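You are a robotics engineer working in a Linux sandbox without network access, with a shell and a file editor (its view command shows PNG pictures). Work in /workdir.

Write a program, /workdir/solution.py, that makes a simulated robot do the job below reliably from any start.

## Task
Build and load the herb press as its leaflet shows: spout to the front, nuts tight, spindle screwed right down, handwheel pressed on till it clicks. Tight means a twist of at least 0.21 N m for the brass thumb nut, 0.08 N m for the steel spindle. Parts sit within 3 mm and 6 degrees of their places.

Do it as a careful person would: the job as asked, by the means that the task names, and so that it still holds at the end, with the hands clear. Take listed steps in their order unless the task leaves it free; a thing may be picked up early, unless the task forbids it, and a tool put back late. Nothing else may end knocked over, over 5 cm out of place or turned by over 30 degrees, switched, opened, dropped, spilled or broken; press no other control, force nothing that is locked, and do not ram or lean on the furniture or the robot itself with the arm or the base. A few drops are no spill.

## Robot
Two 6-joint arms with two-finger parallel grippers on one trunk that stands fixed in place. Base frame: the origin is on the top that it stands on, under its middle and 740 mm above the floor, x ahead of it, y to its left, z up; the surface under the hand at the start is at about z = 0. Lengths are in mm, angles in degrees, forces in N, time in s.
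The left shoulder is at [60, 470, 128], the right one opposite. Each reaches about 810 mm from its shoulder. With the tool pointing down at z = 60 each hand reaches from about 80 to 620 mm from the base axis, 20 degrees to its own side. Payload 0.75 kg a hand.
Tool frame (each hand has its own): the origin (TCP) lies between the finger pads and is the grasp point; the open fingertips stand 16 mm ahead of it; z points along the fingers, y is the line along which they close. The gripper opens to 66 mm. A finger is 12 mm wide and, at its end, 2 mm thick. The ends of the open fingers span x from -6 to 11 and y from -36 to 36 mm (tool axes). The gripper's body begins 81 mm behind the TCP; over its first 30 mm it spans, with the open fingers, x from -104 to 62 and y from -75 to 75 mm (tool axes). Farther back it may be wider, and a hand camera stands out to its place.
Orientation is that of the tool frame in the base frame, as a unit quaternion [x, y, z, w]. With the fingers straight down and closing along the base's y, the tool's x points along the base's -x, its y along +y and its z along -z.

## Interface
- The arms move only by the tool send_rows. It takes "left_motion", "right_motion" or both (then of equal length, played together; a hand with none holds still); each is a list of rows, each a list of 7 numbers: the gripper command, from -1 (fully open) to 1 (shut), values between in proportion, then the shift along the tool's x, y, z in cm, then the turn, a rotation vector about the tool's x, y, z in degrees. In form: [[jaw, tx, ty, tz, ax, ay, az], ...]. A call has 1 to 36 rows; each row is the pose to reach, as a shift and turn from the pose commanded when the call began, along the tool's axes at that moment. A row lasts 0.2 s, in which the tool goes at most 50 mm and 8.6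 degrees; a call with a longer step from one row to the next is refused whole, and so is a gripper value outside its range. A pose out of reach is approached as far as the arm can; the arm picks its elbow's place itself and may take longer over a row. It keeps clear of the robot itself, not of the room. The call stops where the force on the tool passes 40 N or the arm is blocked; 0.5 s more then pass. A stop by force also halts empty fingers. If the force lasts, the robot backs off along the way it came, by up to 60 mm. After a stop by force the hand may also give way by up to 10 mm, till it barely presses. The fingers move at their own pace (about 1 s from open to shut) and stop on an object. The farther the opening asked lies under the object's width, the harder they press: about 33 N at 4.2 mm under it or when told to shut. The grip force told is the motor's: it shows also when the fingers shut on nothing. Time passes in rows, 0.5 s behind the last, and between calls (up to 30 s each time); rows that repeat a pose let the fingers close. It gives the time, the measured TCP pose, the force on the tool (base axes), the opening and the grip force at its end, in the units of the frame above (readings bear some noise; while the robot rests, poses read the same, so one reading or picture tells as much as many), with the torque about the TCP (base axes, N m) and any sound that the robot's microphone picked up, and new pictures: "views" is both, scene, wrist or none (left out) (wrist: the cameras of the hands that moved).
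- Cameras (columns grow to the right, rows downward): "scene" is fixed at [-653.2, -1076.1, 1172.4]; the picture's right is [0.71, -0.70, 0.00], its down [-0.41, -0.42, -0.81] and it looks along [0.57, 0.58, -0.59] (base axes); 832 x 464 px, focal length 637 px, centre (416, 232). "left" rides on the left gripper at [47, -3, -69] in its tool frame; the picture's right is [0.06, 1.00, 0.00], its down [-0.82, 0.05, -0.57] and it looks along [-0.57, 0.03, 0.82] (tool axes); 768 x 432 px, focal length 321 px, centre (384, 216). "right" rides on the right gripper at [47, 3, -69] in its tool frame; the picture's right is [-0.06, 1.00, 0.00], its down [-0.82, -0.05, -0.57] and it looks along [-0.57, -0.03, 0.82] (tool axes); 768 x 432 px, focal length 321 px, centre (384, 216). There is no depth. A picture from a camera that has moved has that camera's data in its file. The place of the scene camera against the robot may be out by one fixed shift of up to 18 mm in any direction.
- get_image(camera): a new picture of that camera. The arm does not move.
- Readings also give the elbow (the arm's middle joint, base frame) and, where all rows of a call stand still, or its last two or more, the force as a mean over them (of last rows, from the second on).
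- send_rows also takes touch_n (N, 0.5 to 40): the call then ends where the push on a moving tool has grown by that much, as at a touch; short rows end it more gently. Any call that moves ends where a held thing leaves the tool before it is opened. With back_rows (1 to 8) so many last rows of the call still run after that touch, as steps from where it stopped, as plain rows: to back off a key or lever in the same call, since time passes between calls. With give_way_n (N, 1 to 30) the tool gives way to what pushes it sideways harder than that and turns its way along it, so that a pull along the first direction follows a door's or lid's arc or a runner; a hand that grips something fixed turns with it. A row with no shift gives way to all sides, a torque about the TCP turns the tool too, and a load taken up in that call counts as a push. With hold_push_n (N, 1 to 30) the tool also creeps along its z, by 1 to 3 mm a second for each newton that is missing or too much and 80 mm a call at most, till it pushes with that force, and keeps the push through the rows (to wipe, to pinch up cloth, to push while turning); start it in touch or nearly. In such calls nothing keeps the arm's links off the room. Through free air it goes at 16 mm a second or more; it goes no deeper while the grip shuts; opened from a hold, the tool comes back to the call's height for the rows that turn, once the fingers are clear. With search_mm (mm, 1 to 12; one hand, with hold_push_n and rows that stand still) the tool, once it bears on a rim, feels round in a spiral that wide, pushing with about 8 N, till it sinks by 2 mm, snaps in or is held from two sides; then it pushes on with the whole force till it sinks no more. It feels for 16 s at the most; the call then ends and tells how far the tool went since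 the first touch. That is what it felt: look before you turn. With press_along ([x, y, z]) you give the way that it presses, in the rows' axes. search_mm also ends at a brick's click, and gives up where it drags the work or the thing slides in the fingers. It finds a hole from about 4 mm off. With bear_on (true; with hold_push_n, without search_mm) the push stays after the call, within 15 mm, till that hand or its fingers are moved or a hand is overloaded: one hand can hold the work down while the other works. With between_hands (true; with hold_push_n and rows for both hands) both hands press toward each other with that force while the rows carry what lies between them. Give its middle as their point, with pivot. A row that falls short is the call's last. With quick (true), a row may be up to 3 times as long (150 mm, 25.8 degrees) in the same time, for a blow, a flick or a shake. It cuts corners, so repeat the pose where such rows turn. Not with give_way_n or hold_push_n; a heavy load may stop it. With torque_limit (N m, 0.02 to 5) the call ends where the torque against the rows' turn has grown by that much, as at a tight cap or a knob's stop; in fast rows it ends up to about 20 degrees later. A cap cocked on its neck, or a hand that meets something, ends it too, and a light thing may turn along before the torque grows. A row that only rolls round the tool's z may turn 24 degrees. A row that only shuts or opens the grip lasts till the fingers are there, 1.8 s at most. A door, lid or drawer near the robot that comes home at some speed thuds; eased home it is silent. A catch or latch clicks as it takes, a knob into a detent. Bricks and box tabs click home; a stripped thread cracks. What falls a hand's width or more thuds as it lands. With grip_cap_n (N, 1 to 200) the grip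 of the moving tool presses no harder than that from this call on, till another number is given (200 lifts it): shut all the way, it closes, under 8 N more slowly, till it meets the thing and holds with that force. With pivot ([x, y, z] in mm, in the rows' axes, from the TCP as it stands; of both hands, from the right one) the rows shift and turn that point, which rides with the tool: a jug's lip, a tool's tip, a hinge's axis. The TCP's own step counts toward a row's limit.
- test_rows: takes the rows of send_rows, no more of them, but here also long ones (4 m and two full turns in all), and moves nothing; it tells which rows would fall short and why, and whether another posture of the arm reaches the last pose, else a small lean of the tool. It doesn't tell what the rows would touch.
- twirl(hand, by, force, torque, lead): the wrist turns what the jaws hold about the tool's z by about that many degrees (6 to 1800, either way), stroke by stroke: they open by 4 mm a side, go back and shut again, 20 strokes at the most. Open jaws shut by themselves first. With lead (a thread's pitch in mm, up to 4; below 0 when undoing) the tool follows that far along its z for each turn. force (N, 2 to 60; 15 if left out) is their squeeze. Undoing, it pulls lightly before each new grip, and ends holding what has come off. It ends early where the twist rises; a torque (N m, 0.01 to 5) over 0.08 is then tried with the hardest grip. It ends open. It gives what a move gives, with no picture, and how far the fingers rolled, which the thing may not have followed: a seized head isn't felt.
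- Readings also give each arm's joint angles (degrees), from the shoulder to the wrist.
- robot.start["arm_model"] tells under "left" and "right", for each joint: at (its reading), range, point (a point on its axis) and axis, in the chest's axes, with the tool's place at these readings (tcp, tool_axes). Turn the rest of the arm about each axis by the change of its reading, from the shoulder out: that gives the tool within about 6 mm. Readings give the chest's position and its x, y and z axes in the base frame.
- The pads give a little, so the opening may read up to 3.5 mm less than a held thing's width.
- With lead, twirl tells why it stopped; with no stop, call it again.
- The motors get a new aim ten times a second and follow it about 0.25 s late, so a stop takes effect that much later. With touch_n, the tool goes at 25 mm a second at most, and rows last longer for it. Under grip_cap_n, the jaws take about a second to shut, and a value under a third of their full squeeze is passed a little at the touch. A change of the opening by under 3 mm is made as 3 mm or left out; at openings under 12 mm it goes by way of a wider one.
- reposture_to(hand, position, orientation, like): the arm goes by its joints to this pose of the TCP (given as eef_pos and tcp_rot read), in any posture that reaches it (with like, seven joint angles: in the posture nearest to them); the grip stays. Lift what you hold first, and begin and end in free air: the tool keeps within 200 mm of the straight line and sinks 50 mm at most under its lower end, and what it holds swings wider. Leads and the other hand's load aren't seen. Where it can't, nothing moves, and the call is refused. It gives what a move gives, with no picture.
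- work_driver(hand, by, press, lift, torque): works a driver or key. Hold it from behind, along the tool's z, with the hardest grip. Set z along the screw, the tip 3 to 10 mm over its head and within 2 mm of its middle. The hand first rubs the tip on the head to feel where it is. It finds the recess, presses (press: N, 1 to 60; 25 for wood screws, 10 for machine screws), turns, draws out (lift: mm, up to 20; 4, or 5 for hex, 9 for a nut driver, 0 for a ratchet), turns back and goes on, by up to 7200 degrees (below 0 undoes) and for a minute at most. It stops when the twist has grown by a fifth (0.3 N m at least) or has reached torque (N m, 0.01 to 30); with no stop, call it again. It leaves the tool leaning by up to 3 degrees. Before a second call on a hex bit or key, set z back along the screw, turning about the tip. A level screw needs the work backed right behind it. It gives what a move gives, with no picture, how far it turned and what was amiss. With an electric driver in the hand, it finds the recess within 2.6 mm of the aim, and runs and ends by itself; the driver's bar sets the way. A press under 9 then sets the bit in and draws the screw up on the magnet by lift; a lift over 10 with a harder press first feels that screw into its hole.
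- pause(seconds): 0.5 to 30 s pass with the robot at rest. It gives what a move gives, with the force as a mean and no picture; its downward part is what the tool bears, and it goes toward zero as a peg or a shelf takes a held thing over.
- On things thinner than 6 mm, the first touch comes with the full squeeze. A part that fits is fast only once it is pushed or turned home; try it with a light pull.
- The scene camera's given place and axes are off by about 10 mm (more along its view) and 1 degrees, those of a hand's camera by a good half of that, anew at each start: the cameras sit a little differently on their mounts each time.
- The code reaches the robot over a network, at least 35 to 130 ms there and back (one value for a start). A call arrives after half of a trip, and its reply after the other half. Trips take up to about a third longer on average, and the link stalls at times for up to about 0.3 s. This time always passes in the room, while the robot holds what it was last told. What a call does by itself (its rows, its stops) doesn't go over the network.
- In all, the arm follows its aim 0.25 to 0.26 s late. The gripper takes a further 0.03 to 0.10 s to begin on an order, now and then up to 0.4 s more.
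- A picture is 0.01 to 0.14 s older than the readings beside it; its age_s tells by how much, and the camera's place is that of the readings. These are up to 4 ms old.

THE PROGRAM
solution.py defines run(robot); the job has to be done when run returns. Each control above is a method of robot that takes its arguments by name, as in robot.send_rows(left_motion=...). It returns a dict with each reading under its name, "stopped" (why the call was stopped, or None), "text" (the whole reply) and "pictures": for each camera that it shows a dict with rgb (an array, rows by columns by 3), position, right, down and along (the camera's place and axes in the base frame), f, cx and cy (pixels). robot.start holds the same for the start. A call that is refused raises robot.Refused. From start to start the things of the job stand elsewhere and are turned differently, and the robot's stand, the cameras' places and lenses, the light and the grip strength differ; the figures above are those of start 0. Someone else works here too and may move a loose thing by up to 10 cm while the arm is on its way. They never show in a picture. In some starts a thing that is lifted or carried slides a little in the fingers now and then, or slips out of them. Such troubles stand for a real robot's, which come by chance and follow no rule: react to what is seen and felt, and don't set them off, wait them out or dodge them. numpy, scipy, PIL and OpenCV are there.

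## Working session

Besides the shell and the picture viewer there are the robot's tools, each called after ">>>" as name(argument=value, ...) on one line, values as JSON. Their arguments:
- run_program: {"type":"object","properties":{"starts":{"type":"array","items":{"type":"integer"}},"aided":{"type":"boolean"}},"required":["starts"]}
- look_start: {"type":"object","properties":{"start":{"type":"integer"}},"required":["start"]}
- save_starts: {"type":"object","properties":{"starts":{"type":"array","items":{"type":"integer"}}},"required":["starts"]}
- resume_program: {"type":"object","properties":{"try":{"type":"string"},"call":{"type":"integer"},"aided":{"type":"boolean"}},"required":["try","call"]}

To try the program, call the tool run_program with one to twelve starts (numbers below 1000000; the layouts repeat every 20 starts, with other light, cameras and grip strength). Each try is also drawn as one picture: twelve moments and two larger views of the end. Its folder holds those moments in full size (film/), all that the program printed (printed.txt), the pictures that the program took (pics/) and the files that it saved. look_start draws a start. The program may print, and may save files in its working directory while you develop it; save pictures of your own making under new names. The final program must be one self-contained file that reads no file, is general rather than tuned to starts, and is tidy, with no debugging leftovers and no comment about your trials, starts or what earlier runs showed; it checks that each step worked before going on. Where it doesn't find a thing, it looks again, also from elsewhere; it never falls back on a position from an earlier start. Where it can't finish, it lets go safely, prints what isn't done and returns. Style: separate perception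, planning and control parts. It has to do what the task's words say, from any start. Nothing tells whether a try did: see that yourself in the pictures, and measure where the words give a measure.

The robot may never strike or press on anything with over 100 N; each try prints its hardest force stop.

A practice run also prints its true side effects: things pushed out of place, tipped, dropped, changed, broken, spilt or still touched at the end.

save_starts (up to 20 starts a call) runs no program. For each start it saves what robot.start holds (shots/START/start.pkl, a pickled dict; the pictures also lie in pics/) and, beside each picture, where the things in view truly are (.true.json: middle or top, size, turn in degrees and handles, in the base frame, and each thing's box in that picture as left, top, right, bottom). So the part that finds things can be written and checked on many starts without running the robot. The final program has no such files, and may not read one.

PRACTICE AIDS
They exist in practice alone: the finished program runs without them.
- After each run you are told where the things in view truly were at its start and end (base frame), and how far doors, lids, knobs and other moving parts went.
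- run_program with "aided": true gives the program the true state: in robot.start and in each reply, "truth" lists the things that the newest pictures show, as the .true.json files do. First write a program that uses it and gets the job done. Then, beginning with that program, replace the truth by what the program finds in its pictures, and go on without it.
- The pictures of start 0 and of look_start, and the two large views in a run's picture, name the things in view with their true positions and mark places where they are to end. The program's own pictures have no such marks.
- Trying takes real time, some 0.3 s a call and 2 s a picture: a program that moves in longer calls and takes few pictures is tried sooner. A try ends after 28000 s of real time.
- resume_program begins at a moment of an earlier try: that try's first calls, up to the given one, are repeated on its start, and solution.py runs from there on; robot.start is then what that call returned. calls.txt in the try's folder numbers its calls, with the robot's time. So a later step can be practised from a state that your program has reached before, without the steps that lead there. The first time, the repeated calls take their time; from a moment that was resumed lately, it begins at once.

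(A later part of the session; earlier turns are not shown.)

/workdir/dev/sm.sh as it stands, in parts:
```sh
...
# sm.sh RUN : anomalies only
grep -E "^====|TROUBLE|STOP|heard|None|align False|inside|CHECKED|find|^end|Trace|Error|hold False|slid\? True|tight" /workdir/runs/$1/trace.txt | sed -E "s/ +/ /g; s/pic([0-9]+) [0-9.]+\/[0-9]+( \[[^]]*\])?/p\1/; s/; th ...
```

>>> run_program(starts=[21,28], aided=true)

```text
start 21: the program ran to its end; ended at 552 s after 360 calls; force stops 0; side effects: none; picture: runs/034_start21/film.png
truly, at the start (base frame, mm): drip pan middle [245.0, -232.0, 10.0], turned -160.0 degrees; brass sieve middle [306.0, 306.0, 27.0], turned -81.0 degrees; perforated cylinder middle [106.0, 23.0, 30.0], turned -101.0 degrees; herb bag middle [397.0, -267.0, 10.0], turned 109.0 degrees; white divider middle [318.0, 227.0, 25.0], turned -81.0 degrees; herb bag middle [368.0, -176.0, 10.0], turned -155.0 degrees; steel ram middle [468.0, -10.0, 15.0], turned 61.0 degrees; black pillar middle [441.0, 326.0, 59.0], turned -81.0 degrees; black pillar middle [450.0, 270.0, 59.0], turned -81.0 degrees; blue crossbeam middle [182.0, -58.0, 9.0], turned -10.0 degrees; brass thumb nut middle [370.0, 331.0, 18.0], turned 69.0 degrees; brass thumb nut middle [384.0, 274.0, 18.0], turned -81.0 degrees; steel spindle middle [400.0, 222.0, 47.0], turned -81.0 degrees; red handwheel middle [183.0, 135.0, 9.0], turned -26.0 degrees; green sprayer middle [280.0, -455.0, 46.0], turned -59.0 degrees; green sprayer middle [230.0, -455.0, 46.0], turned 34.0 degrees
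truly, at the end (base frame, mm): drip pan middle [245.0, -232.0, 10.0], turned -160.0 degrees; perforated cylinder middle [-27.0, 304.0, 25.0], turned -44.0 degrees; herb bag middle [411.0, -256.0, 10.0], turned 108.0 degrees; herb bag middle [368.0, -176.0, 10.0], turned -155.0 degrees; steel ram middle [456.0, -22.0, 15.0], turned 57.0 degrees; black pillar middle [451.0, 293.0, 59.0], turned -83.0 degrees; black pillar middle [449.0, 78.0, 9.0], turned 56.0 degrees; blue crossbeam middle [181.0, -60.0, 9.0], turned -10.0 degrees; brass thumb nut middle [380.0, 308.0, 18.0], turned 60.0 degrees; brass thumb nut middle [401.0, 220.0, 22.0], turned -99.0 degrees; steel spindle middle [398.0, 191.0, 47.0], turned -72.0 degrees; red handwheel middle [200.0, 18.0, 9.0], turned -147.0 degrees; green sprayer middle [280.0, -455.0, 46.0], turned -59.0 degrees; green sprayer middle [230.0, -455.0, 46.0], turned 34.0 degrees; green sprayer middle [280.0, -505.0, 46.0], turned -28.0 degrees; green sprayer middle [230.0, -505.0, 46.0], turned 65.0 degrees

start 28: the program ran to its end; ended at 564 s after 363 calls; force stops 0; side effects: none; picture: runs/034_start28/film.png
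truly, at the start (base frame, mm): drip pan middle [220.0, -142.0, 10.0], turned 123.0 degrees; brass sieve middle [298.0, 374.0, 27.0], turned -90.0 degrees; perforated cylinder middle [110.0, 103.0, 30.0], turned -93.0 degrees; herb bag middle [227.0, 58.0, 10.0], turned -94.0 degrees; white divider middle [299.0, 294.0, 25.0], turned -90.0 degrees; herb bag middle [405.0, -138.0, 10.0], turned 160.0 degrees; steel ram middle [516.0, -169.0, 15.0], turned 3.0 degrees; black pillar middle [435.0, 375.0, 59.0], turned -90.0 degrees; black pillar middle [436.0, 318.0, 59.0], turned -90.0 degrees; blue crossbeam middle [141.0, 209.0, 9.0], turned -165.0 degrees; brass thumb nut middle [370.0, 382.0, 18.0], turned -90.0 degrees; brass thumb nut middle [370.0, 332.0, 18.0], turned -90.0 degrees; steel spindle middle [379.0, 278.0, 47.0], turned -90.0 degrees; red handwheel middle [125.0, 309.0, 9.0], turned 64.0 degrees; wooden parts board middle [360.0, 330.0, 20.0], turned -90.0 degrees; green sprayer middle [280.0, -355.0, 46.0], turned -59.0 degrees
truly, at the end (base frame, mm): drip pan middle [220.0, -142.0, 10.0], turned 123.0 degrees; brass sieve middle [299.0, 375.0, 27.0], turned -90.0 degrees; perforated cylinder middle [99.0, 5.0, 30.0], turned -90.0 degrees; herb bag middle [227.0, 58.0, 10.0], turned -93.0 degrees; white divider middle [297.0, 296.0, 25.0], turned -97.0 degrees; herb bag middle [405.0, -138.0, 10.0], turned 160.0 degrees; steel ram middle [512.0, -168.0, 15.0], turned 2.0 degrees; black pillar middle [435.0, 376.0, 59.0], turned -103.0 degrees; black pillar middle [419.0, 162.0, 9.0], turned 2.0 degrees; blue crossbeam middle [142.0, 208.0, 9.0], turned -165.0 degrees; brass thumb nut middle [379.0, 352.0, 18.0], turned -96.0 degrees;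 brass thumb nut middle [365.0, 316.0, 18.0], turned -92.0 degrees; steel spindle middle [391.0, 215.0, 19.0], turned -114.0 degrees; red handwheel middle [184.0, 216.0, 27.0], turned 59.0 degrees; orange cap middle [245.0, 500.0, 20.0], turned -90.0 degrees; orange cap middle [320.0, 500.0, 20.0], turned -90.0 degrees
```

```bash
cd /workdir; for r in 034_start21 034_start28; do echo $r; grep -E "^====|drop at|STOP|LOST|LANDED|TROUBLE" runs/$r/trace.txt | sed -E "s/ +/ /g; s/; the commanded.*//; s/send_rows \{\} STOP//; s/stopped in //; s/\(.*hand\): the held thing//; s/err\[[^]]*\]//; s/\]\[[^]]*\]/]/" | awk '/^====/{printf "\n"} {printf "%s;", $0}'; echo; done
```

```text
034_start21

==== thumb nut; drop at row 1 of 11; LOST at [18.6 333.2 38.4]; LANDED  true[34 274 18] tilt 0;
==== thumb nut; drop at row 2 of 14; LOST at [32.6 274.5 38.2]; LANDED  true[36 272 18] tilt 0;
==== pillar; drop at row 3 of 8; LOST at [100.2 268.3 52.2]; LANDED  true[147 165 9] tilt 90;
==== pillar; drop at row 0 of 13; LOST at [91.9 325.3 57.5]; LANDED  true[91 326 59] tilt 0;
==== handwheel; drop at row 3 of 11; LOST at [-165.8 133.5 26.0]; LANDED  true[-164 42 9] tilt 180;
==== ram; drop at row 2 of 7; LOST at [116.9 -11.3 20.5]; LANDED  true[106 -22 15] tilt 0;
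==== cylinder; drop at row 3 of 20; LOST at [-244.0 22.1 24.5]; #217 TROUBLE the cylinder was not found; LANDED  true[-377 304 25] tilt 90;
==== sieve; drop at row 0 of 16; LOST at [-43.7 306.0 48.7]; LANDED  true[-44 307 27] tilt 0;
==== divider; drop at row 1 of 12; LOST at [-32.4 225.7 50.6]; LANDED  true[-32 226 25] tilt 0;
==== herb bag; drop at row 2 of 13; LOST at [47.7 -266.6 27.3]; LANDED  true[61 -256 10] tilt 0;
==== spindle; #290  row 5  left the tool; #290 TROUBLE the spindle slipped from the fingers;
==== crossbeam; drop at row 1 of 16; LOST at [-169.1 -58.8 23.4]; LANDED  true[-169 -60 9] tilt 0 yaw -10.0;
==== thumb nut; drop at row 3 of 12; LOST at [36.3 269.3 37.3]; LANDED  true[30 308 18] tilt 0;
==== thumb nut; #338 TROUBLE the thumb nut is not where it was;
==== handwheel; drop at row 2 of 20; LOST at [-161.5 38.3 21.5]; LANDED  true[-150 18 9] tilt 180;
034_start28

==== thumb nut; drop at row 3 of 9; LOST at [18.9 283.8 37.9]; LANDED  true[20 231 18] tilt 0;
==== thumb nut; #83 TROUBLE the thumb nut was missed by the fingers;
==== pillar; drop at row 0 of 9; LOST at [87.6 274.7 57.5]; LANDED  true[85 276 59] tilt 0;
==== pillar; drop at row 3 of 10; LOST at [86.3 218.1 54.9]; LANDED  true[69 62 9] tilt 90;
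==== handwheel; drop at row 1 of 14; LOST at [-224.8 207.6 28.2]; LANDED  true[-218 190 9] tilt 0;
==== ram; drop at row 0 of 11; LOST at [163.2 -267.4 24.1]; LANDED  true[163 -269 15] tilt 0;
==== cylinder; #172 TROUBLE the cylinder is not where it was;
==== sieve; drop at row 2 of 15; LOST at [-53.3 274.7 48.3]; LANDED  true[-51 275 27] tilt 0;
==== divider; drop at row 1 of 11; LOST at [-53.4 195.4 51.0]; LANDED  true[-53 196 25] tilt 0;
==== herb bag; drop at row 0 of 6; LOST at [-121.1 -41.9 27.6]; LANDED  true[-123 -42 10] tilt 0;
==== spindle; drop at row 1 of 7; LOST at [27.6 177.5 55.0]; #298 TROUBLE the spindle was not found; LANDED  true[41 115 19] tilt 65;
==== crossbeam; drop at row 0 of 19; LOST at [-206.8 107.6 25.1]; LANDED  true[-208 108 9] tilt 0 yaw -165.0;
==== thumb nut; #322 TROUBLE the thumb nut is not where it was;
==== handwheel; drop at row 3 of 13; LOST at [-216.0 189.5 26.8]; LANDED  true[-166 116 27] tilt 0;
==== ram; drop at row 0 of 11; LOST at [163.1 -268.2 26.5]; LANDED  true[162 -268 15] tilt 0;
```

View /workdir/runs/034_start28/film.png

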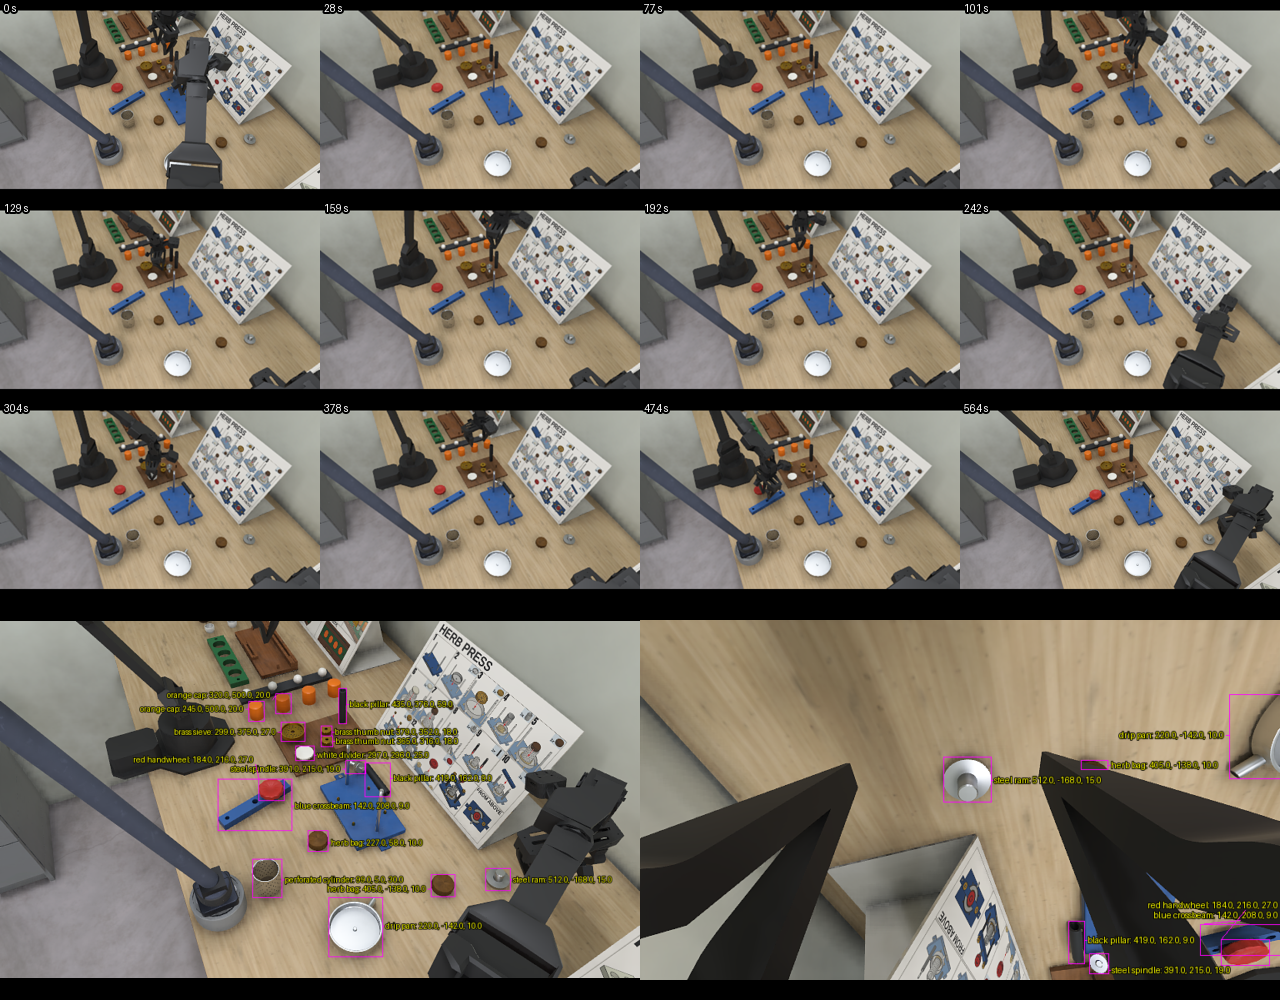

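```bash
cd /workdir && wc -l src/* && cat src/a_geometry.py src/b1_robot_model.py
```

```text
   300 src/a_geometry.py
    99 src/b1_robot_model.py
   236 src/b2_things.py
   224 src/c1_edges.py
   165 src/c2_calibration.py
   219 src/c3_finding.py
   139 src/c4_scene.py
   204 src/d_planning.py
   237 src/e_control.py
   338 src/f_skills.py
    91 src/g_job.py
  2252 total
"""Builds and loads the herb press with two arms.

The file has five parts: geometry, models of the things, perception, planning and control;
the job that uses them comes last. Lengths are in mm and angles in radians unless noted.
"""
import contextlib
import functools
import itertools
import math
from collections import Counter
from dataclasses import dataclass, field

import cv2
import numpy as np
from scipy import linalg, ndimage
from scipy.spatial import ConvexHull, cKDTree
from scipy.spatial.transform import Rotation

# ======================================================================================
# Geometry
# ======================================================================================

DEG = np.pi / 180
UP = np.array([0.0, 0.0, 1.0])


def unit(v):
    v = np.asarray(v, float)
    return v / (np.linalg.norm(v, axis=-1, keepdims=True) + 1e-12)


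def wrap(angle):
    return (angle + np.pi) % (2 * np.pi) - np.pi


def rot_x(a):
    c, s = math.cos(a), math.sin(a)
    return np.array([[1, 0, 0], [0, c, -s], [0, s, c]])


def rot_y(a):
    c, s = math.cos(a), math.sin(a)
    return np.array([[c, 0, s], [0, 1, 0], [-s, 0, c]])


def rot_z(a):
    c, s = math.cos(a), math.sin(a)
    return np.array([[c, -s, 0], [s, c, 0], [0, 0, 1]])


def rot_exp(vector):
    return Rotation.from_rotvec(vector).as_matrix()


def rot_log(matrix):
    return Rotation.from_matrix(matrix).as_rotvec()


def rot_between(a, b):
    """The shortest turn that takes direction a to direction b."""
    a, b = unit(a), unit(b)
    axis = np.cross(a, b)
    return rot_exp(unit(axis) * np.arctan2(np.linalg.norm(axis), a @ b))


def frame(position=(0, 0, 0), rotation=None):
    pose = np.eye(4)
    pose[:3, 3] = position
    if rotation is not None:
        pose[:3, :3] = rotation
    return pose


def inverse(pose):
    return frame(-pose[:3, :3].T @ pose[:3, 3], pose[:3, :3].T)


def carry(pose, points):
    return np.asarray(points, float) @ pose[:3, :3].T + pose[:3, 3]


def motion(twist, pivot):
    """The rigid motion that turns by twist[3:] about the pivot and shifts by twist[:3]."""
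    turn = rot_exp(twist[3:])
    return frame(pivot - turn @ pivot + twist[:3], turn)


def twist_between(start, end):
    """Shift and turn, in the outer frame's axes, that lead from one pose to another."""
    return np.r_[end[:3, 3] - start[:3, 3], rot_log(end[:3, :3] @ start[:3, :3].T)]


def displaced(pose, twist):
    return motion(np.asarray(twist, float), pose[:3, 3]) @ pose


def shifted(pose, shift):
    return frame(shift) @ pose


def tilt_of(pose):
    """The angle between a pose's z axis and the vertical."""
    return np.arccos(np.clip(pose[2, 2], -1, 1))


def yaw_of(pose):
    return np.arctan2(pose[1, 0], pose[0, 0])


def spread(shift, turn):
    """A pose covariance from standard deviations: mm and degrees, one or three of each."""
    return np.diag(np.r_[np.broadcast_to(shift, 3), np.broadcast_to(turn, 3) * DEG] ** 2)


def stations(low, high, step):
    """Evenly spaced values from low to high, no more than a step apart."""
    return np.linspace(low, high, int(np.ceil((high - low) / step)) + 1)


class Tube:
    """An upright solid or hollow cylinder."""

    def __init__(self, radius, z0, z1, bore=0.0, at=(0, 0)):
        self.radius, self.bore, self.z0, self.z1 = radius, bore, z0, z1
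        self.at = np.array(at, float)

    def crossed(self, eye, rays, far, grow):
        """Which of the segments from eye to eye + far * ray run through the solid."""
        dz = np.where(np.abs(rays[:, 2]) < 1e-9, 1e-9, rays[:, 2])
        ta, tb = (self.z0 - grow - eye[2]) / dz, (self.z1 + grow - eye[2]) / dz
        t0, t1 = np.maximum(np.minimum(ta, tb), 0), np.minimum(np.maximum(ta, tb), far)
        origin = eye[:2] - self.at
        a = rays[:, 0] ** 2 + rays[:, 1] ** 2 + 1e-12
        b = rays[:, :2] @ origin

        def squared(t):
            return a * t * t + 2 * b * t + origin @ origin

        nearest = squared(np.clip(-b / a, t0, t1))
        farthest = np.maximum(squared(t0), squared(t1))
        inner = max(self.bore - grow, 0) if self.bore else 0
        return (t1 > t0) & (nearest < (self.radius + grow) ** 2) & (farthest > inner ** 2)

    def distance(self, points):
        radial = np.hypot(points[:, 0] - self.at[0], points[:, 1] - self.at[1])
        across = radial - self.radius
        if self.bore:
            across = np.maximum(across, self.bore - radial)
        along = np.maximum(self.z0 - points[:, 2], points[:, 2] - self.z1)
        outside = np.hypot(np.maximum(across, 0), np.maximum(along, 0))
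        return outside + np.minimum(np.maximum(across, along), 0)

    def surface(self, step):
        """Points on the wall and on the top."""
        circles = [(self.radius, z) for z in stations(self.z0, self.z1, step)]
        circles += [(r, self.z1) for r in stations(self.bore, self.radius, step)[:-1]]
        return np.array([(*self.at + r * np.array([math.cos(a), math.sin(a)]), z) for r, z in circles
                         for a in stations(0, 2 * np.pi, min(step / (r + 1e-3), 1.1))[1:]])


class Hull:
    """The convex hull of some corners."""

    def __init__(self, corners):
        self.corners = np.array(corners, float)
        self.planes = np.unique(ConvexHull(self.corners).equations.round(6), axis=0)

    def crossed(self, eye, rays, far, grow):
        height = self.planes[:, :3] @ eye + self.planes[:, 3] - grow
        slope = rays @ self.planes[:, :3].T
        slope = np.where(np.abs(slope) < 1e-9, 1e-9, slope)
        t = -height / slope
        enter = np.where(slope < 0, t, 0).max(axis=1)
        leave = np.where(slope > 0, t, np.inf).min(axis=1)
        return np.minimum(leave, far) > np.maximum(enter, 0)

    def distance(self, points):
        return (points @ self.planes[:, :3].T + self.planes[:, 3]).max(axis=1)

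    def surface(self, step):
        """The corners, and points on those faces that are square to the axes."""
        axes = [stations(low, high, step) for low, high in zip(self.corners.min(axis=0), self.corners.max(axis=0))]
        points = np.array(list(itertools.product(*axes)))
        return np.vstack([self.corners, points[np.abs(self.distance(points)) < 0.01]])


def block(xs, ys, zs):
    return Hull(list(itertools.product(xs, ys, zs)))


class Shape:
    """A rigid thing: solids that hide and obstruct, and the edges that a camera can see.

    spacing is that of the samples along its edges. tint is the direction in colour space in which
    the thing differs from what lies behind its straight edges; without one, any change of colour counts.
    ripple tells how far the true outline strays from the modelled one. A soft thing shows only its silhouette.
    """

    def __init__(self, spacing=1.5, tint=(0, 0, 0), ripple=0.0, soft=False):
        self.spacing, self.tint, self.ripple, self.soft = spacing, unit(tint), ripple, soft
        self.solids, self.barrels = [], []
        self.points, self.tangents = np.zeros((0, 3)), np.zeros((0, 3))
        self.straight = np.zeros(0, bool)

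    def _add(self, points, tangents, straight):
        self.points = np.vstack([self.points, points])
        self.tangents = np.vstack([self.tangents, np.broadcast_to(tangents, points.shape)])
        self.straight = np.r_[self.straight, np.full(len(points), straight)]
        return self

    def _fractions(self, length):
        count = max(int(round(length) / self.spacing), 3)
        return (np.arange(count) + 0.5) / count

    def solid(self, *solids):
        self.solids += solids
        return self

    def ring(self, radius, z, at=(0, 0)):
        angles = 2 * np.pi * self._fractions(max(2 * np.pi * round(radius), 12 * self.spacing))
        c, s = np.cos(angles), np.sin(angles)
        points = np.c_[at[0] + radius * c, at[1] + radius * s, np.full(len(c), z)]
        return self._add(points, np.c_[-s, c, 0 * c], False)

    def line(self, a, b):
        a, b = np.array(a, float), np.array(b, float)
        return self._add(a + np.outer(self._fractions(np.linalg.norm(b - a)), b - a), unit(b - a), True)

    def barrel(self, radius, a, b):
        """The two side lines of a cylinder from a to b, which depend on the viewpoint."""
        a, b = np.array(a, float), np.array(b, float)
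        self.barrels.append((radius, a + np.outer(self._fractions(np.linalg.norm(b - a)), b - a), unit(b - a)))
        return self

    def drum(self, radius, z0, z1, bore=0.0):
        """An upright cylinder with its rims and side lines."""
        self.solid(Tube(radius, z0, z1, bore)).ring(radius, z1).ring(radius, z0).barrel(radius, z0 * UP, z1 * UP)
        return self.ring(bore, z1) if bore else self

    def slab(self, xs, ys, zs):
        """A box with its twelve edges."""
        self.solid(block(xs, ys, zs))
        for a, b in itertools.combinations(itertools.product(xs, ys, zs), 2):
            if sum(p != q for p, q in zip(a, b)) == 1:
                self.line(a, b)
        return self

    def cloud(self):
        return np.vstack([solid.surface(6.0) for solid in self.solids])

    def corners(self):
        return self.cloud[ConvexHull(self.cloud).vertices]

    def edges(self, eye):
        """Edge points, their tangents and which lie on straight edges, as seen from eye in the shape's frame."""
        points, tangents = [self.points], [self.tangents]
        for radius, spine, axis in self.barrels:
            toward = eye - spine[0]
            toward = toward - axis * (toward @ axis)
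            lean = min(radius / (np.linalg.norm(toward) + 1e-9), 0.99)
            for side in (-1, 1):
                normal = lean * unit(toward) + side * np.sqrt(1 - lean ** 2) * np.cross(axis, unit(toward))
                points.append(spine + radius * normal)
                tangents.append(np.broadcast_to(axis, spine.shape))
        points = np.vstack(points)
        return points, np.vstack(tangents), np.r_[self.straight, np.ones(len(points) - len(self.points), bool)]


@dataclass
class Body:
    """A shape at a pose."""
    shape: Shape
    pose: np.ndarray = field(default_factory=frame)

    @property
    def cloud(self):
        return carry(self.pose, self.shape.cloud)

    @property
    def bounds(self):
        corners = carry(self.pose, self.shape.corners)
        return corners.min(axis=0), corners.max(axis=0)

    def moved(self, by):
        return Body(self.shape, by @ self.pose)

    def crossed(self, eye, rays, far, grow=0.0):
        eye, rays = carry(inverse(self.pose), eye), rays @ self.pose[:3, :3]
        hit = np.zeros(len(rays), bool)
        for solid in self.shape.solids:
            hit |= solid.crossed(eye, rays, far, grow)
        return hit

    def distance(self, points):
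        points = carry(inverse(self.pose), points)
        return np.min([solid.distance(points) for solid in self.shape.solids], axis=0)


# ======================================================================================
# Models: the robot
# ======================================================================================

FULL_GAP = 66.0
FINGERTIP = 16.0
FINGERTIPS = np.array([0, 0, FINGERTIP - 4])
FINGERS_DOWN = np.diag([-1.0, 1.0, -1.0])


def camera_mount(side):
    """The nominal pose of a hand's camera in its tool frame."""
    sign = 1 if side == "left" else -1
    along = unit([-0.5735, sign * 0.0345, 0.8185])
    down = unit(np.cross(along, [sign * 0.06, 0.9982, 0]))
    return frame([47.8, -sign * 2.8, -68.1], np.c_[np.cross(down, along), down, along])


def finger_solids(gap):
    solids = []
    for side in (-1, 1):
        tip = [(x, y, FINGERTIP) for x in (-1.5, 8.4) for y in (0, 1.85)]
        knuckle = [(x, y, -35) for x in (-20.2, 18.5) for y in (5.2, 24.4)]
        heel = [(x, y, -52) for x in (-28, 28) for y in (3, 30)]
        root = [(x, y, -81) for x in (-22, 22) for y in (3, 30)]
        for corners in (tip + knuckle, knuckle + heel + root):
            solids.append(Hull([(x, side * (gap / 2 + y), z) for x, y, z in corners]))
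    return solids


@functools.lru_cache(maxsize=200)
def finger_shape(gap):
    """The fingers at an opening, with the edges that the hand's own camera sees."""
    shape = Shape(1.0, (-1, -1, -1)).solid(*finger_solids(gap))
    for side in (-1, 1):
        inner, outer = side * gap / 2, side * (gap / 2 + 1.85)
        shape.line((-2.1, inner + side * 0.16, 14.5), (-19.6, inner + side * 5.08, -33.5))
        shape.line((0.0, inner, FINGERTIP), (6.9, inner, FINGERTIP))
        shape.line((8.7, outer + side * 0.68, 14.5), (15.5, outer + side * 15.75, -19.7))
    return shape


# The gripper behind its fingers, in the tool frame: rail, camera, the housing opposite it, and wrist.
PALM = Shape().solid(block((-26, 26), (-75, 75), (-118, -81)), block((36, 64), (-16, 16), (-92, -62)),
                     block((-106, -30), (-24, 24), (-158, -100)), block((-34, 40), (-34, 34), (-230, -81)))
POLE = [Body(Shape().solid(Tube(48, 0, 45))), Body(Shape().solid(Tube(24, 0, 620)), frame(rotation=rot_y(-12 * DEG)))]


class Linkage:
    """The kinematics of one arm: waist, shoulder, elbow and a wrist whose three axes meet."""

    UPPER_ARM, CRANK, FOREARM, HAND, REACH = 305.85, 11.227 * DEG, 300.0, 199.8, 599.0
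    LOW = np.array([-76, -90, 0, -120, 9, -172]) * DEG
    HIGH = np.array([76, 68, 165, 120, 124, 172]) * DEG

    def __init__(self, shoulder):
        self.shoulder = np.array(shoulder, float)

    def chain(self, q):
        """The tool's pose, and a point on and the direction of each joint's axis."""
        waist = rot_z(q[0])
        elbow = self.shoulder + self.UPPER_ARM * waist @ rot_y(q[1] + self.CRANK)[:, 2]
        forearm = waist @ rot_y(q[1] + q[2])
        wrist = elbow + self.FOREARM * forearm[:, 2]
        rolled = forearm @ rot_z(q[3])
        tool = rolled @ rot_y(q[4]) @ rot_z(q[5])
        points = np.array([self.shoulder, self.shoulder, elbow, wrist, wrist, wrist])
        axes = np.array([UP, waist[:, 1], waist[:, 1], forearm[:, 2], rolled[:, 1], tool[:, 2]])
        return frame(wrist + self.HAND * tool[:, 2], tool), points, axes

    def forward(self, q):
        return self.chain(q)[0]

    def jacobian(self, q, point=None):
        """The twist at a point (the TCP if none is given) that each joint causes."""
        pose, points, axes = self.chain(q)
        return np.vstack([np.cross(axes, (pose[:3, 3] if point is None else point) - points).T, axes.T])

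    def solve(self, pose):
        """The joint angles for a tool pose, elbow up; beyond reach the arm is stretched out."""
        wrist = self.wrist(pose) - self.shoulder
        upper, fore = self.UPPER_ARM, self.FOREARM
        bend = math.acos(min(max((wrist @ wrist - upper ** 2 - fore ** 2) / (2 * upper * fore), -1), 1))
        waist = math.atan2(wrist[1], wrist[0])
        lean = (math.atan2(math.hypot(wrist[0], wrist[1]), wrist[2])
                - math.atan2(fore * math.sin(bend), upper + fore * math.cos(bend)))
        rest = (rot_z(waist) @ rot_y(lean + bend)).T @ pose[:3, :3]
        return np.array([waist, lean - self.CRANK, bend + self.CRANK, math.atan2(rest[1, 2], rest[0, 2]),
                         math.acos(min(max(rest[2, 2], -1), 1)), math.atan2(rest[2, 1], -rest[2, 0])])

    def wrist(self, pose):
        return pose[:3, 3] - self.HAND * pose[:3, 2]

    def leant(self, pose, pivot):
        """The pose, leant about a point as little as it takes for the wrist to be within reach."""
        home, back = self.shoulder - pivot, self.wrist(pose) - pivot
        most = (home @ home + back @ back - self.REACH ** 2) / (2 * np.linalg.norm(home) * np.linalg.norm(back))
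        excess = np.arccos(np.clip(unit(home) @ unit(back), -1, 1)) - np.arccos(np.clip(most, -1, 1))
        return pose if excess <= 0 else motion(np.r_[0, 0, 0, excess * unit(np.cross(back, home))], pivot) @ pose
```

```bash
cd /workdir && cat src/b2_things.py
```

```text
# ======================================================================================
# Models: the press and its parts (each with its origin at the middle of its underside)
# ======================================================================================

PLATE_TOP, BOARD_TOP, PEDESTAL_TOP = 14.0, 10.0, 22.0
ROD_Y, ROD_TOP = 72.0, 142.5
BLUE = (-1, 0, 1)


def base_shapes():
    """The blue plate with its lugs, and the rods, pins and bolts on it."""
    plate, fittings = Shape(2.5, BLUE).slab((-57.2, 57.2), (-94, 94), (3.5, PLATE_TOP - 1)), Shape()
    for side in (-1, 1):
        plate.solid(block((-11.7, 11.7), (side * 94, side * 115.3), (0, 4.8)))
        for z in (1, 4.8):
            plate.line((-11.7, side * 115.3, z), (11.7, side * 115.3, z))
            for x in (-11.7, 11.7):
                plate.line((x, side * 115.3, z), (x, side * 95, z))
        rod = (0, side * ROD_Y)
        fittings.solid(Tube(3.76, PLATE_TOP, ROD_TOP - 1, at=rod)).barrel(3.76, (*rod, 15), (*rod, 138))
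        fittings.ring(3.06, ROD_TOP, rod).ring(4.6, 7.6, (0, side * 105.7))
        for pin in ((-37.76, side * 37.76), (37.76, side * 37.76)):
            fittings.solid(Tube(3, 13, 20, at=pin)).ring(3, 13, pin).barrel(3, (*pin, 13), (*pin, 18))
    return plate, fittings


BASE_SHAPES = base_shapes()


def pan_shape():
    spout = Hull([(x, 4.6 * math.cos(a), 11 + 4.6 * math.sin(a)) for x in (-72, -49) for a in np.arange(8) * np.pi / 4])
    shape = Shape(2.0, BLUE).solid(Tube(48.9, 0, 19.5, 46), Tube(48, 0, 5), Tube(2.5, 0, 8.7), spout)
    return shape.ring(48.9, 19.5).ring(46, 19.5).ring(44.6, 5).ring(2.8, 9).barrel(4.6, (-70, 0, 11), (-52, 0, 11))


def sieve_shape():
    return Shape().drum(29.94, 0, 10, 27.2).solid(Tube(29, 0, 4.8, 4.47)).ring(4.47, 4.8).ring(26.2, 4.8)


def cylinder_shape():
    shape = Shape().solid(Tube(25.4, 0, 57, 23.3), Tube(25.4, 57, 60, 24.7)).barrel(25.4, (0, 0, 2), (0, 0, 58))
    return shape.ring(25.35, 60).ring(23.3, 57).ring(23.3, 0).ring(25.4, 0.5)


def bag_shape():
    return Shape(ripple=0.2, soft=True).drum(21.4, 4.5, 15.2).solid(Tube(17, 0, 19.5))


def divider_shape():
    return Shape().solid(Tube(22, 1.45, 5.3)).ring(22, 5.3).ring(22, 1.45)


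def ram_shape():
    shape = Shape().solid(Tube(22.33, 0, 8.5), Tube(9.08, 0, 29.2))
    return shape.ring(22.33, 8.5).ring(9.08, 8.5).ring(7.95, 30).barrel(9.08, (0, 0, 10), (0, 0, 29))


def pillar_shape():
    shape = Shape().solid(Tube(8.84, 0, 97.5, 5.7))
    return shape.ring(8.84, 97.5).ring(5.7, 98).ring(8.84, 0.5).barrel(8.84, (0, 0, 1), (0, 0, 97))


def beam_shape():
    shape = Shape(2.0).slab((-13.9, 13.9), (-87.9, 87.9), (1, 18))
    return shape.ring(6.42, 18).ring(4.77, 18, (0, ROD_Y)).ring(4.77, 18, (0, -ROD_Y))


def nut_shape():
    return Shape(1.0, ripple=0.15).drum(13.6, 5.5, 14.6, 3.66).solid(Tube(8, 0, 6, 3.66))


def spindle_shape():
    shape = Shape(1.0).drum(12.72, 51, 64.1).solid(Tube(4.86, 60, 73.8), Tube(5.7, 25, 52), Tube(4.7, 0.5, 30))
    shape.barrel(4.86, (0, 0, 65), (0, 0, 74)).barrel(5.7, (0, 0, 28), (0, 0, 47)).barrel(4.7, (0, 0, 3), (0, 0, 22))
    return shape.ring(3.9, 74.6)


def handwheel_shape():
    return Shape(ripple=0.55).drum(27.2, 6.7, 15.6).solid(Tube(26.1, 6.7, 17.6), Tube(10, 0, 7)).ring(26.1, 17.6)


@dataclass
class Grasp:
    """A pose of the tool in a part's frame; pinch is the point between the pads there."""
    pose: np.ndarray
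    pinch: np.ndarray
    width: float
    lean: float


def grasps(top, depth, width, leans=(0, 8, 16, 25, 35, 45), off=0.0, turns=(0,), pad=3.4):
    """Grasps from above that reach depth below the top of two faces, leaning about the closing line."""
    found = []
    for turn, lean, flip in itertools.product(turns, sorted({*leans, *np.negative(leans)}), (0, np.pi)[:1 + (off > 0)]):
        pinch = rot_z(turn * DEG) @ [0, off, top - depth / 2]
        axes = rot_z(turn * DEG + flip) @ rot_y(-lean * DEG) @ FINGERS_DOWN
        found.append(Grasp(frame(pinch - axes @ [pad, 0, FINGERTIP - depth / 2], axes), pinch, width, lean * DEG))
    return found


def twins(count, height=None):
    """The motions that lay a part onto itself: turns about its axis, and end over end if its height is given."""
    turns = [frame(rotation=rot_z(2 * np.pi * k / count)) for k in range(count)]
    return turns + [frame((0, 0, height), rot_y(np.pi)) @ turn for turn in turns if height]


def lying(lift, tilt=90):
    return frame((0, 0, lift), rot_y(tilt * DEG))


@dataclass(eq=False)
class Kind:
    """What is known of a sort of part.

    face is the height of the surface that shows best from above and tone the range of its
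    colour; level is what the part is laid out on, and tipped are its other ways of resting.
    seat is how deep it may stand in a hole or over a peg there. The outline of some flat parts
    doesn't tell how they tilt.
    """
    name: str
    shape: Shape
    radius: float
    height: float
    face: float
    tone: tuple
    twins: list
    grasps: list
    level: float = 0.0
    tipped: tuple = ()
    seat: float = 10.0
    tilt_shows: bool = True

    @property
    def round(self):
        return len(self.twins) > 4

    @property
    def rests(self):
        """The poses, but for place and heading, in which the part may be found."""
        levels = {0.0, BOARD_TOP, self.level}
        return [frame(z * UP) for z in levels] + [shifted(rest, z * UP) for rest in self.tipped for z in (0, BOARD_TOP)]

    @property
    def span(self):
        """The distance from its middle to its farthest point."""
        return np.linalg.norm(self.shape.corners - [0, 0, self.height / 2], axis=1).max()


# Ranges of redness, blueness and brightness, as logarithms against the table's wood.
WOOD = (-0.04, 0.04), (-0.06, 0.06), (-0.4, 0.4)
SHADED_WOOD = (-0.05, 0.04), (-0.07, 0.07), (-1.5, -0.4)
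DARK_WOOD = (0.09, 0.22), (-0.14, 0.02), (-1.1, -0.4)
STEEL = (-0.2, -0.1), (0.12, 0.32), (-0.55, 0.6)
WHITE = (-0.2, -0.07), (0.14, 0.34), (0.1, 0.7)
BLACK = (-0.2, 0.0), (0.0, 0.32), (-2.5, -0.7)
YELLOW = (0.0, 0.2), (-1.15, -0.6), (-0.9, 0.5)
BROWN = (0.14, 0.27), (-0.45, -0.26), (-1.2, -0.45)
DEEP_BLUE = (-0.75, -0.38), (0.48, 0.8), (-0.9, 0.2)
RED = (0.6, 1.2), (0.03, 0.28), (-1.4, -0.2)

PAN = Kind("drip pan", pan_shape(), 49, 20, 14, STEEL, twins(1),
           grasps(19.5, 11, 3, (0, 10, 20, 30), 47.5, range(120, 421, 12)))
SIEVE = Kind("sieve", sieve_shape(), 30, 10, 8, YELLOW, twins(24), grasps(10, 7, 60, (0, 8, 16, 25)), PEDESTAL_TOP)
CYLINDER = Kind("cylinder", cylinder_shape(), 25.5, 60, 59, SHADED_WOOD, twins(24, 60), grasps(60, 20, 51),
                tipped=(lying(25.5),))
BAG = Kind("herb bag", bag_shape(), 22, 20, 19, BROWN, twins(24, 20), grasps(19, 11, 43), tipped=(lying(21.5),),
           tilt_shows=False)
DIVIDER = Kind("divider", divider_shape(), 22, 6, 5.3, WHITE, twins(24, 6), grasps(6, 4.2, 44, (0, 8, 16)), PEDESTAL_TOP,
               tilt_shows=False)
RAM = Kind("ram", ram_shape(), 22.5, 30, 8.5, STEEL, twins(24), grasps(30, 15, 18))
PILLAR = Kind("pillar", pillar_shape(), 9, 98, 95, BLACK, twins(24, 98), grasps(98, 24, 18), BOARD_TOP, (lying(9),), 27)
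BEAM = Kind("crossbeam", beam_shape(), 88, 18, 17, DEEP_BLUE, twins(2, 18), grasps(18, 14, 28, (0, 8, 16, 25), turns=(90,)))
NUT = Kind("thumb nut", nut_shape(), 14, 15, 14, YELLOW, twins(24), grasps(15, 9.5, 28, (0, 3, 8, 16, 25), pad=0),
           BOARD_TOP, tilt_shows=False)
SPINDLE = Kind("spindle", spindle_shape(), 13, 75, 64.1, STEEL, twins(24),
               grasps(64.7, 12, 25.5, (0, 2, 4, 8, 16, 25, 35, 45, 52, 60, 70, 81, 91, 102), pad=0),
               BOARD_TOP, (lying(4.7, 81),), 27)
HANDWHEEL = Kind("handwheel", handwheel_shape(), 27.5, 18, 16, RED, twins(24), grasps(17, 12, 54, (0, 8, 16, 25)),
                 tilt_shows=False)
KIT = (PAN, BEAM, CYLINDER, SIEVE, HANDWHEEL, BAG, BAG, DIVIDER, RAM, PILLAR, PILLAR, NUT, NUT, SPINDLE)


@dataclass(eq=False)
class Thing:
    """A part and where it is believed to be or, if it is lost, where it was last."""
    kind: Kind
    pose: np.ndarray
    lost: bool = False

    @property
    def body(self):
        return Body(self.kind.shape, self.pose)

    @property
    def middle(self):
        return carry(self.pose, (0, 0, self.kind.height / 2))

    @property
    def top(self):
        return carry(self.pose, (0, 0, self.kind.height))


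@dataclass
class Step:
    """One picture of the leaflet: a part, its place on the base, and how it gets there.

    It is centred on the part of the kind `on`, first meets anything at the height `entry`,
    and is let go at the height `release`, if that is above its place. A threaded part has
    a pitch and is to be tightened to a twist.
    """
    kind: Kind
    place: tuple
    entry: float
    on: Kind = None
    release: float = None
    pitch: float = None
    twist: float = None


CYLINDER_FLOOR, CYLINDER_TOP, RAM_TOP, BEAM_TOP = 23.0, 83.0, 99.0, 130.0
LEAFLET = (
    Step(PAN, (0, 0, PLATE_TOP), 22),
    Step(SIEVE, (0, 0, 18), 23, PAN),
    Step(CYLINDER, (0, 0, CYLINDER_FLOOR), 28, SIEVE),
    Step(BAG, (0, 0, CYLINDER_FLOOR), CYLINDER_TOP, CYLINDER, CYLINDER_TOP - 6.5),
    Step(DIVIDER, (0, 0, CYLINDER_FLOOR + 20), CYLINDER_TOP, CYLINDER, CYLINDER_TOP - 0.8),
    Step(BAG, (0, 0, CYLINDER_FLOOR + 26), CYLINDER_TOP, CYLINDER, CYLINDER_TOP - 6.5),
    Step(RAM, (0, 0, CYLINDER_FLOOR + 46), CYLINDER_TOP, CYLINDER),
    Step(PILLAR, (0, ROD_Y, PLATE_TOP), ROD_TOP),
    Step(PILLAR, (0, -ROD_Y, PLATE_TOP), ROD_TOP),
    Step(BEAM, (0, 0, BEAM_TOP - 18), ROD_TOP),
    Step(NUT, (0, ROD_Y, BEAM_TOP), ROD_TOP, release=ROD_TOP - 5, pitch=1.25, twist=0.21),
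    Step(NUT, (0, -ROD_Y, BEAM_TOP), ROD_TOP, release=ROD_TOP - 5, pitch=1.25, twist=0.21),
    Step(SPINDLE, (0, 0, RAM_TOP), BEAM_TOP, BEAM, BEAM_TOP - 22, pitch=1.75, twist=0.08),
    Step(HANDWHEEL, (0, 0, RAM_TOP + 65), RAM_TOP + SPINDLE.height, SPINDLE, RAM_TOP + 66),
)
```

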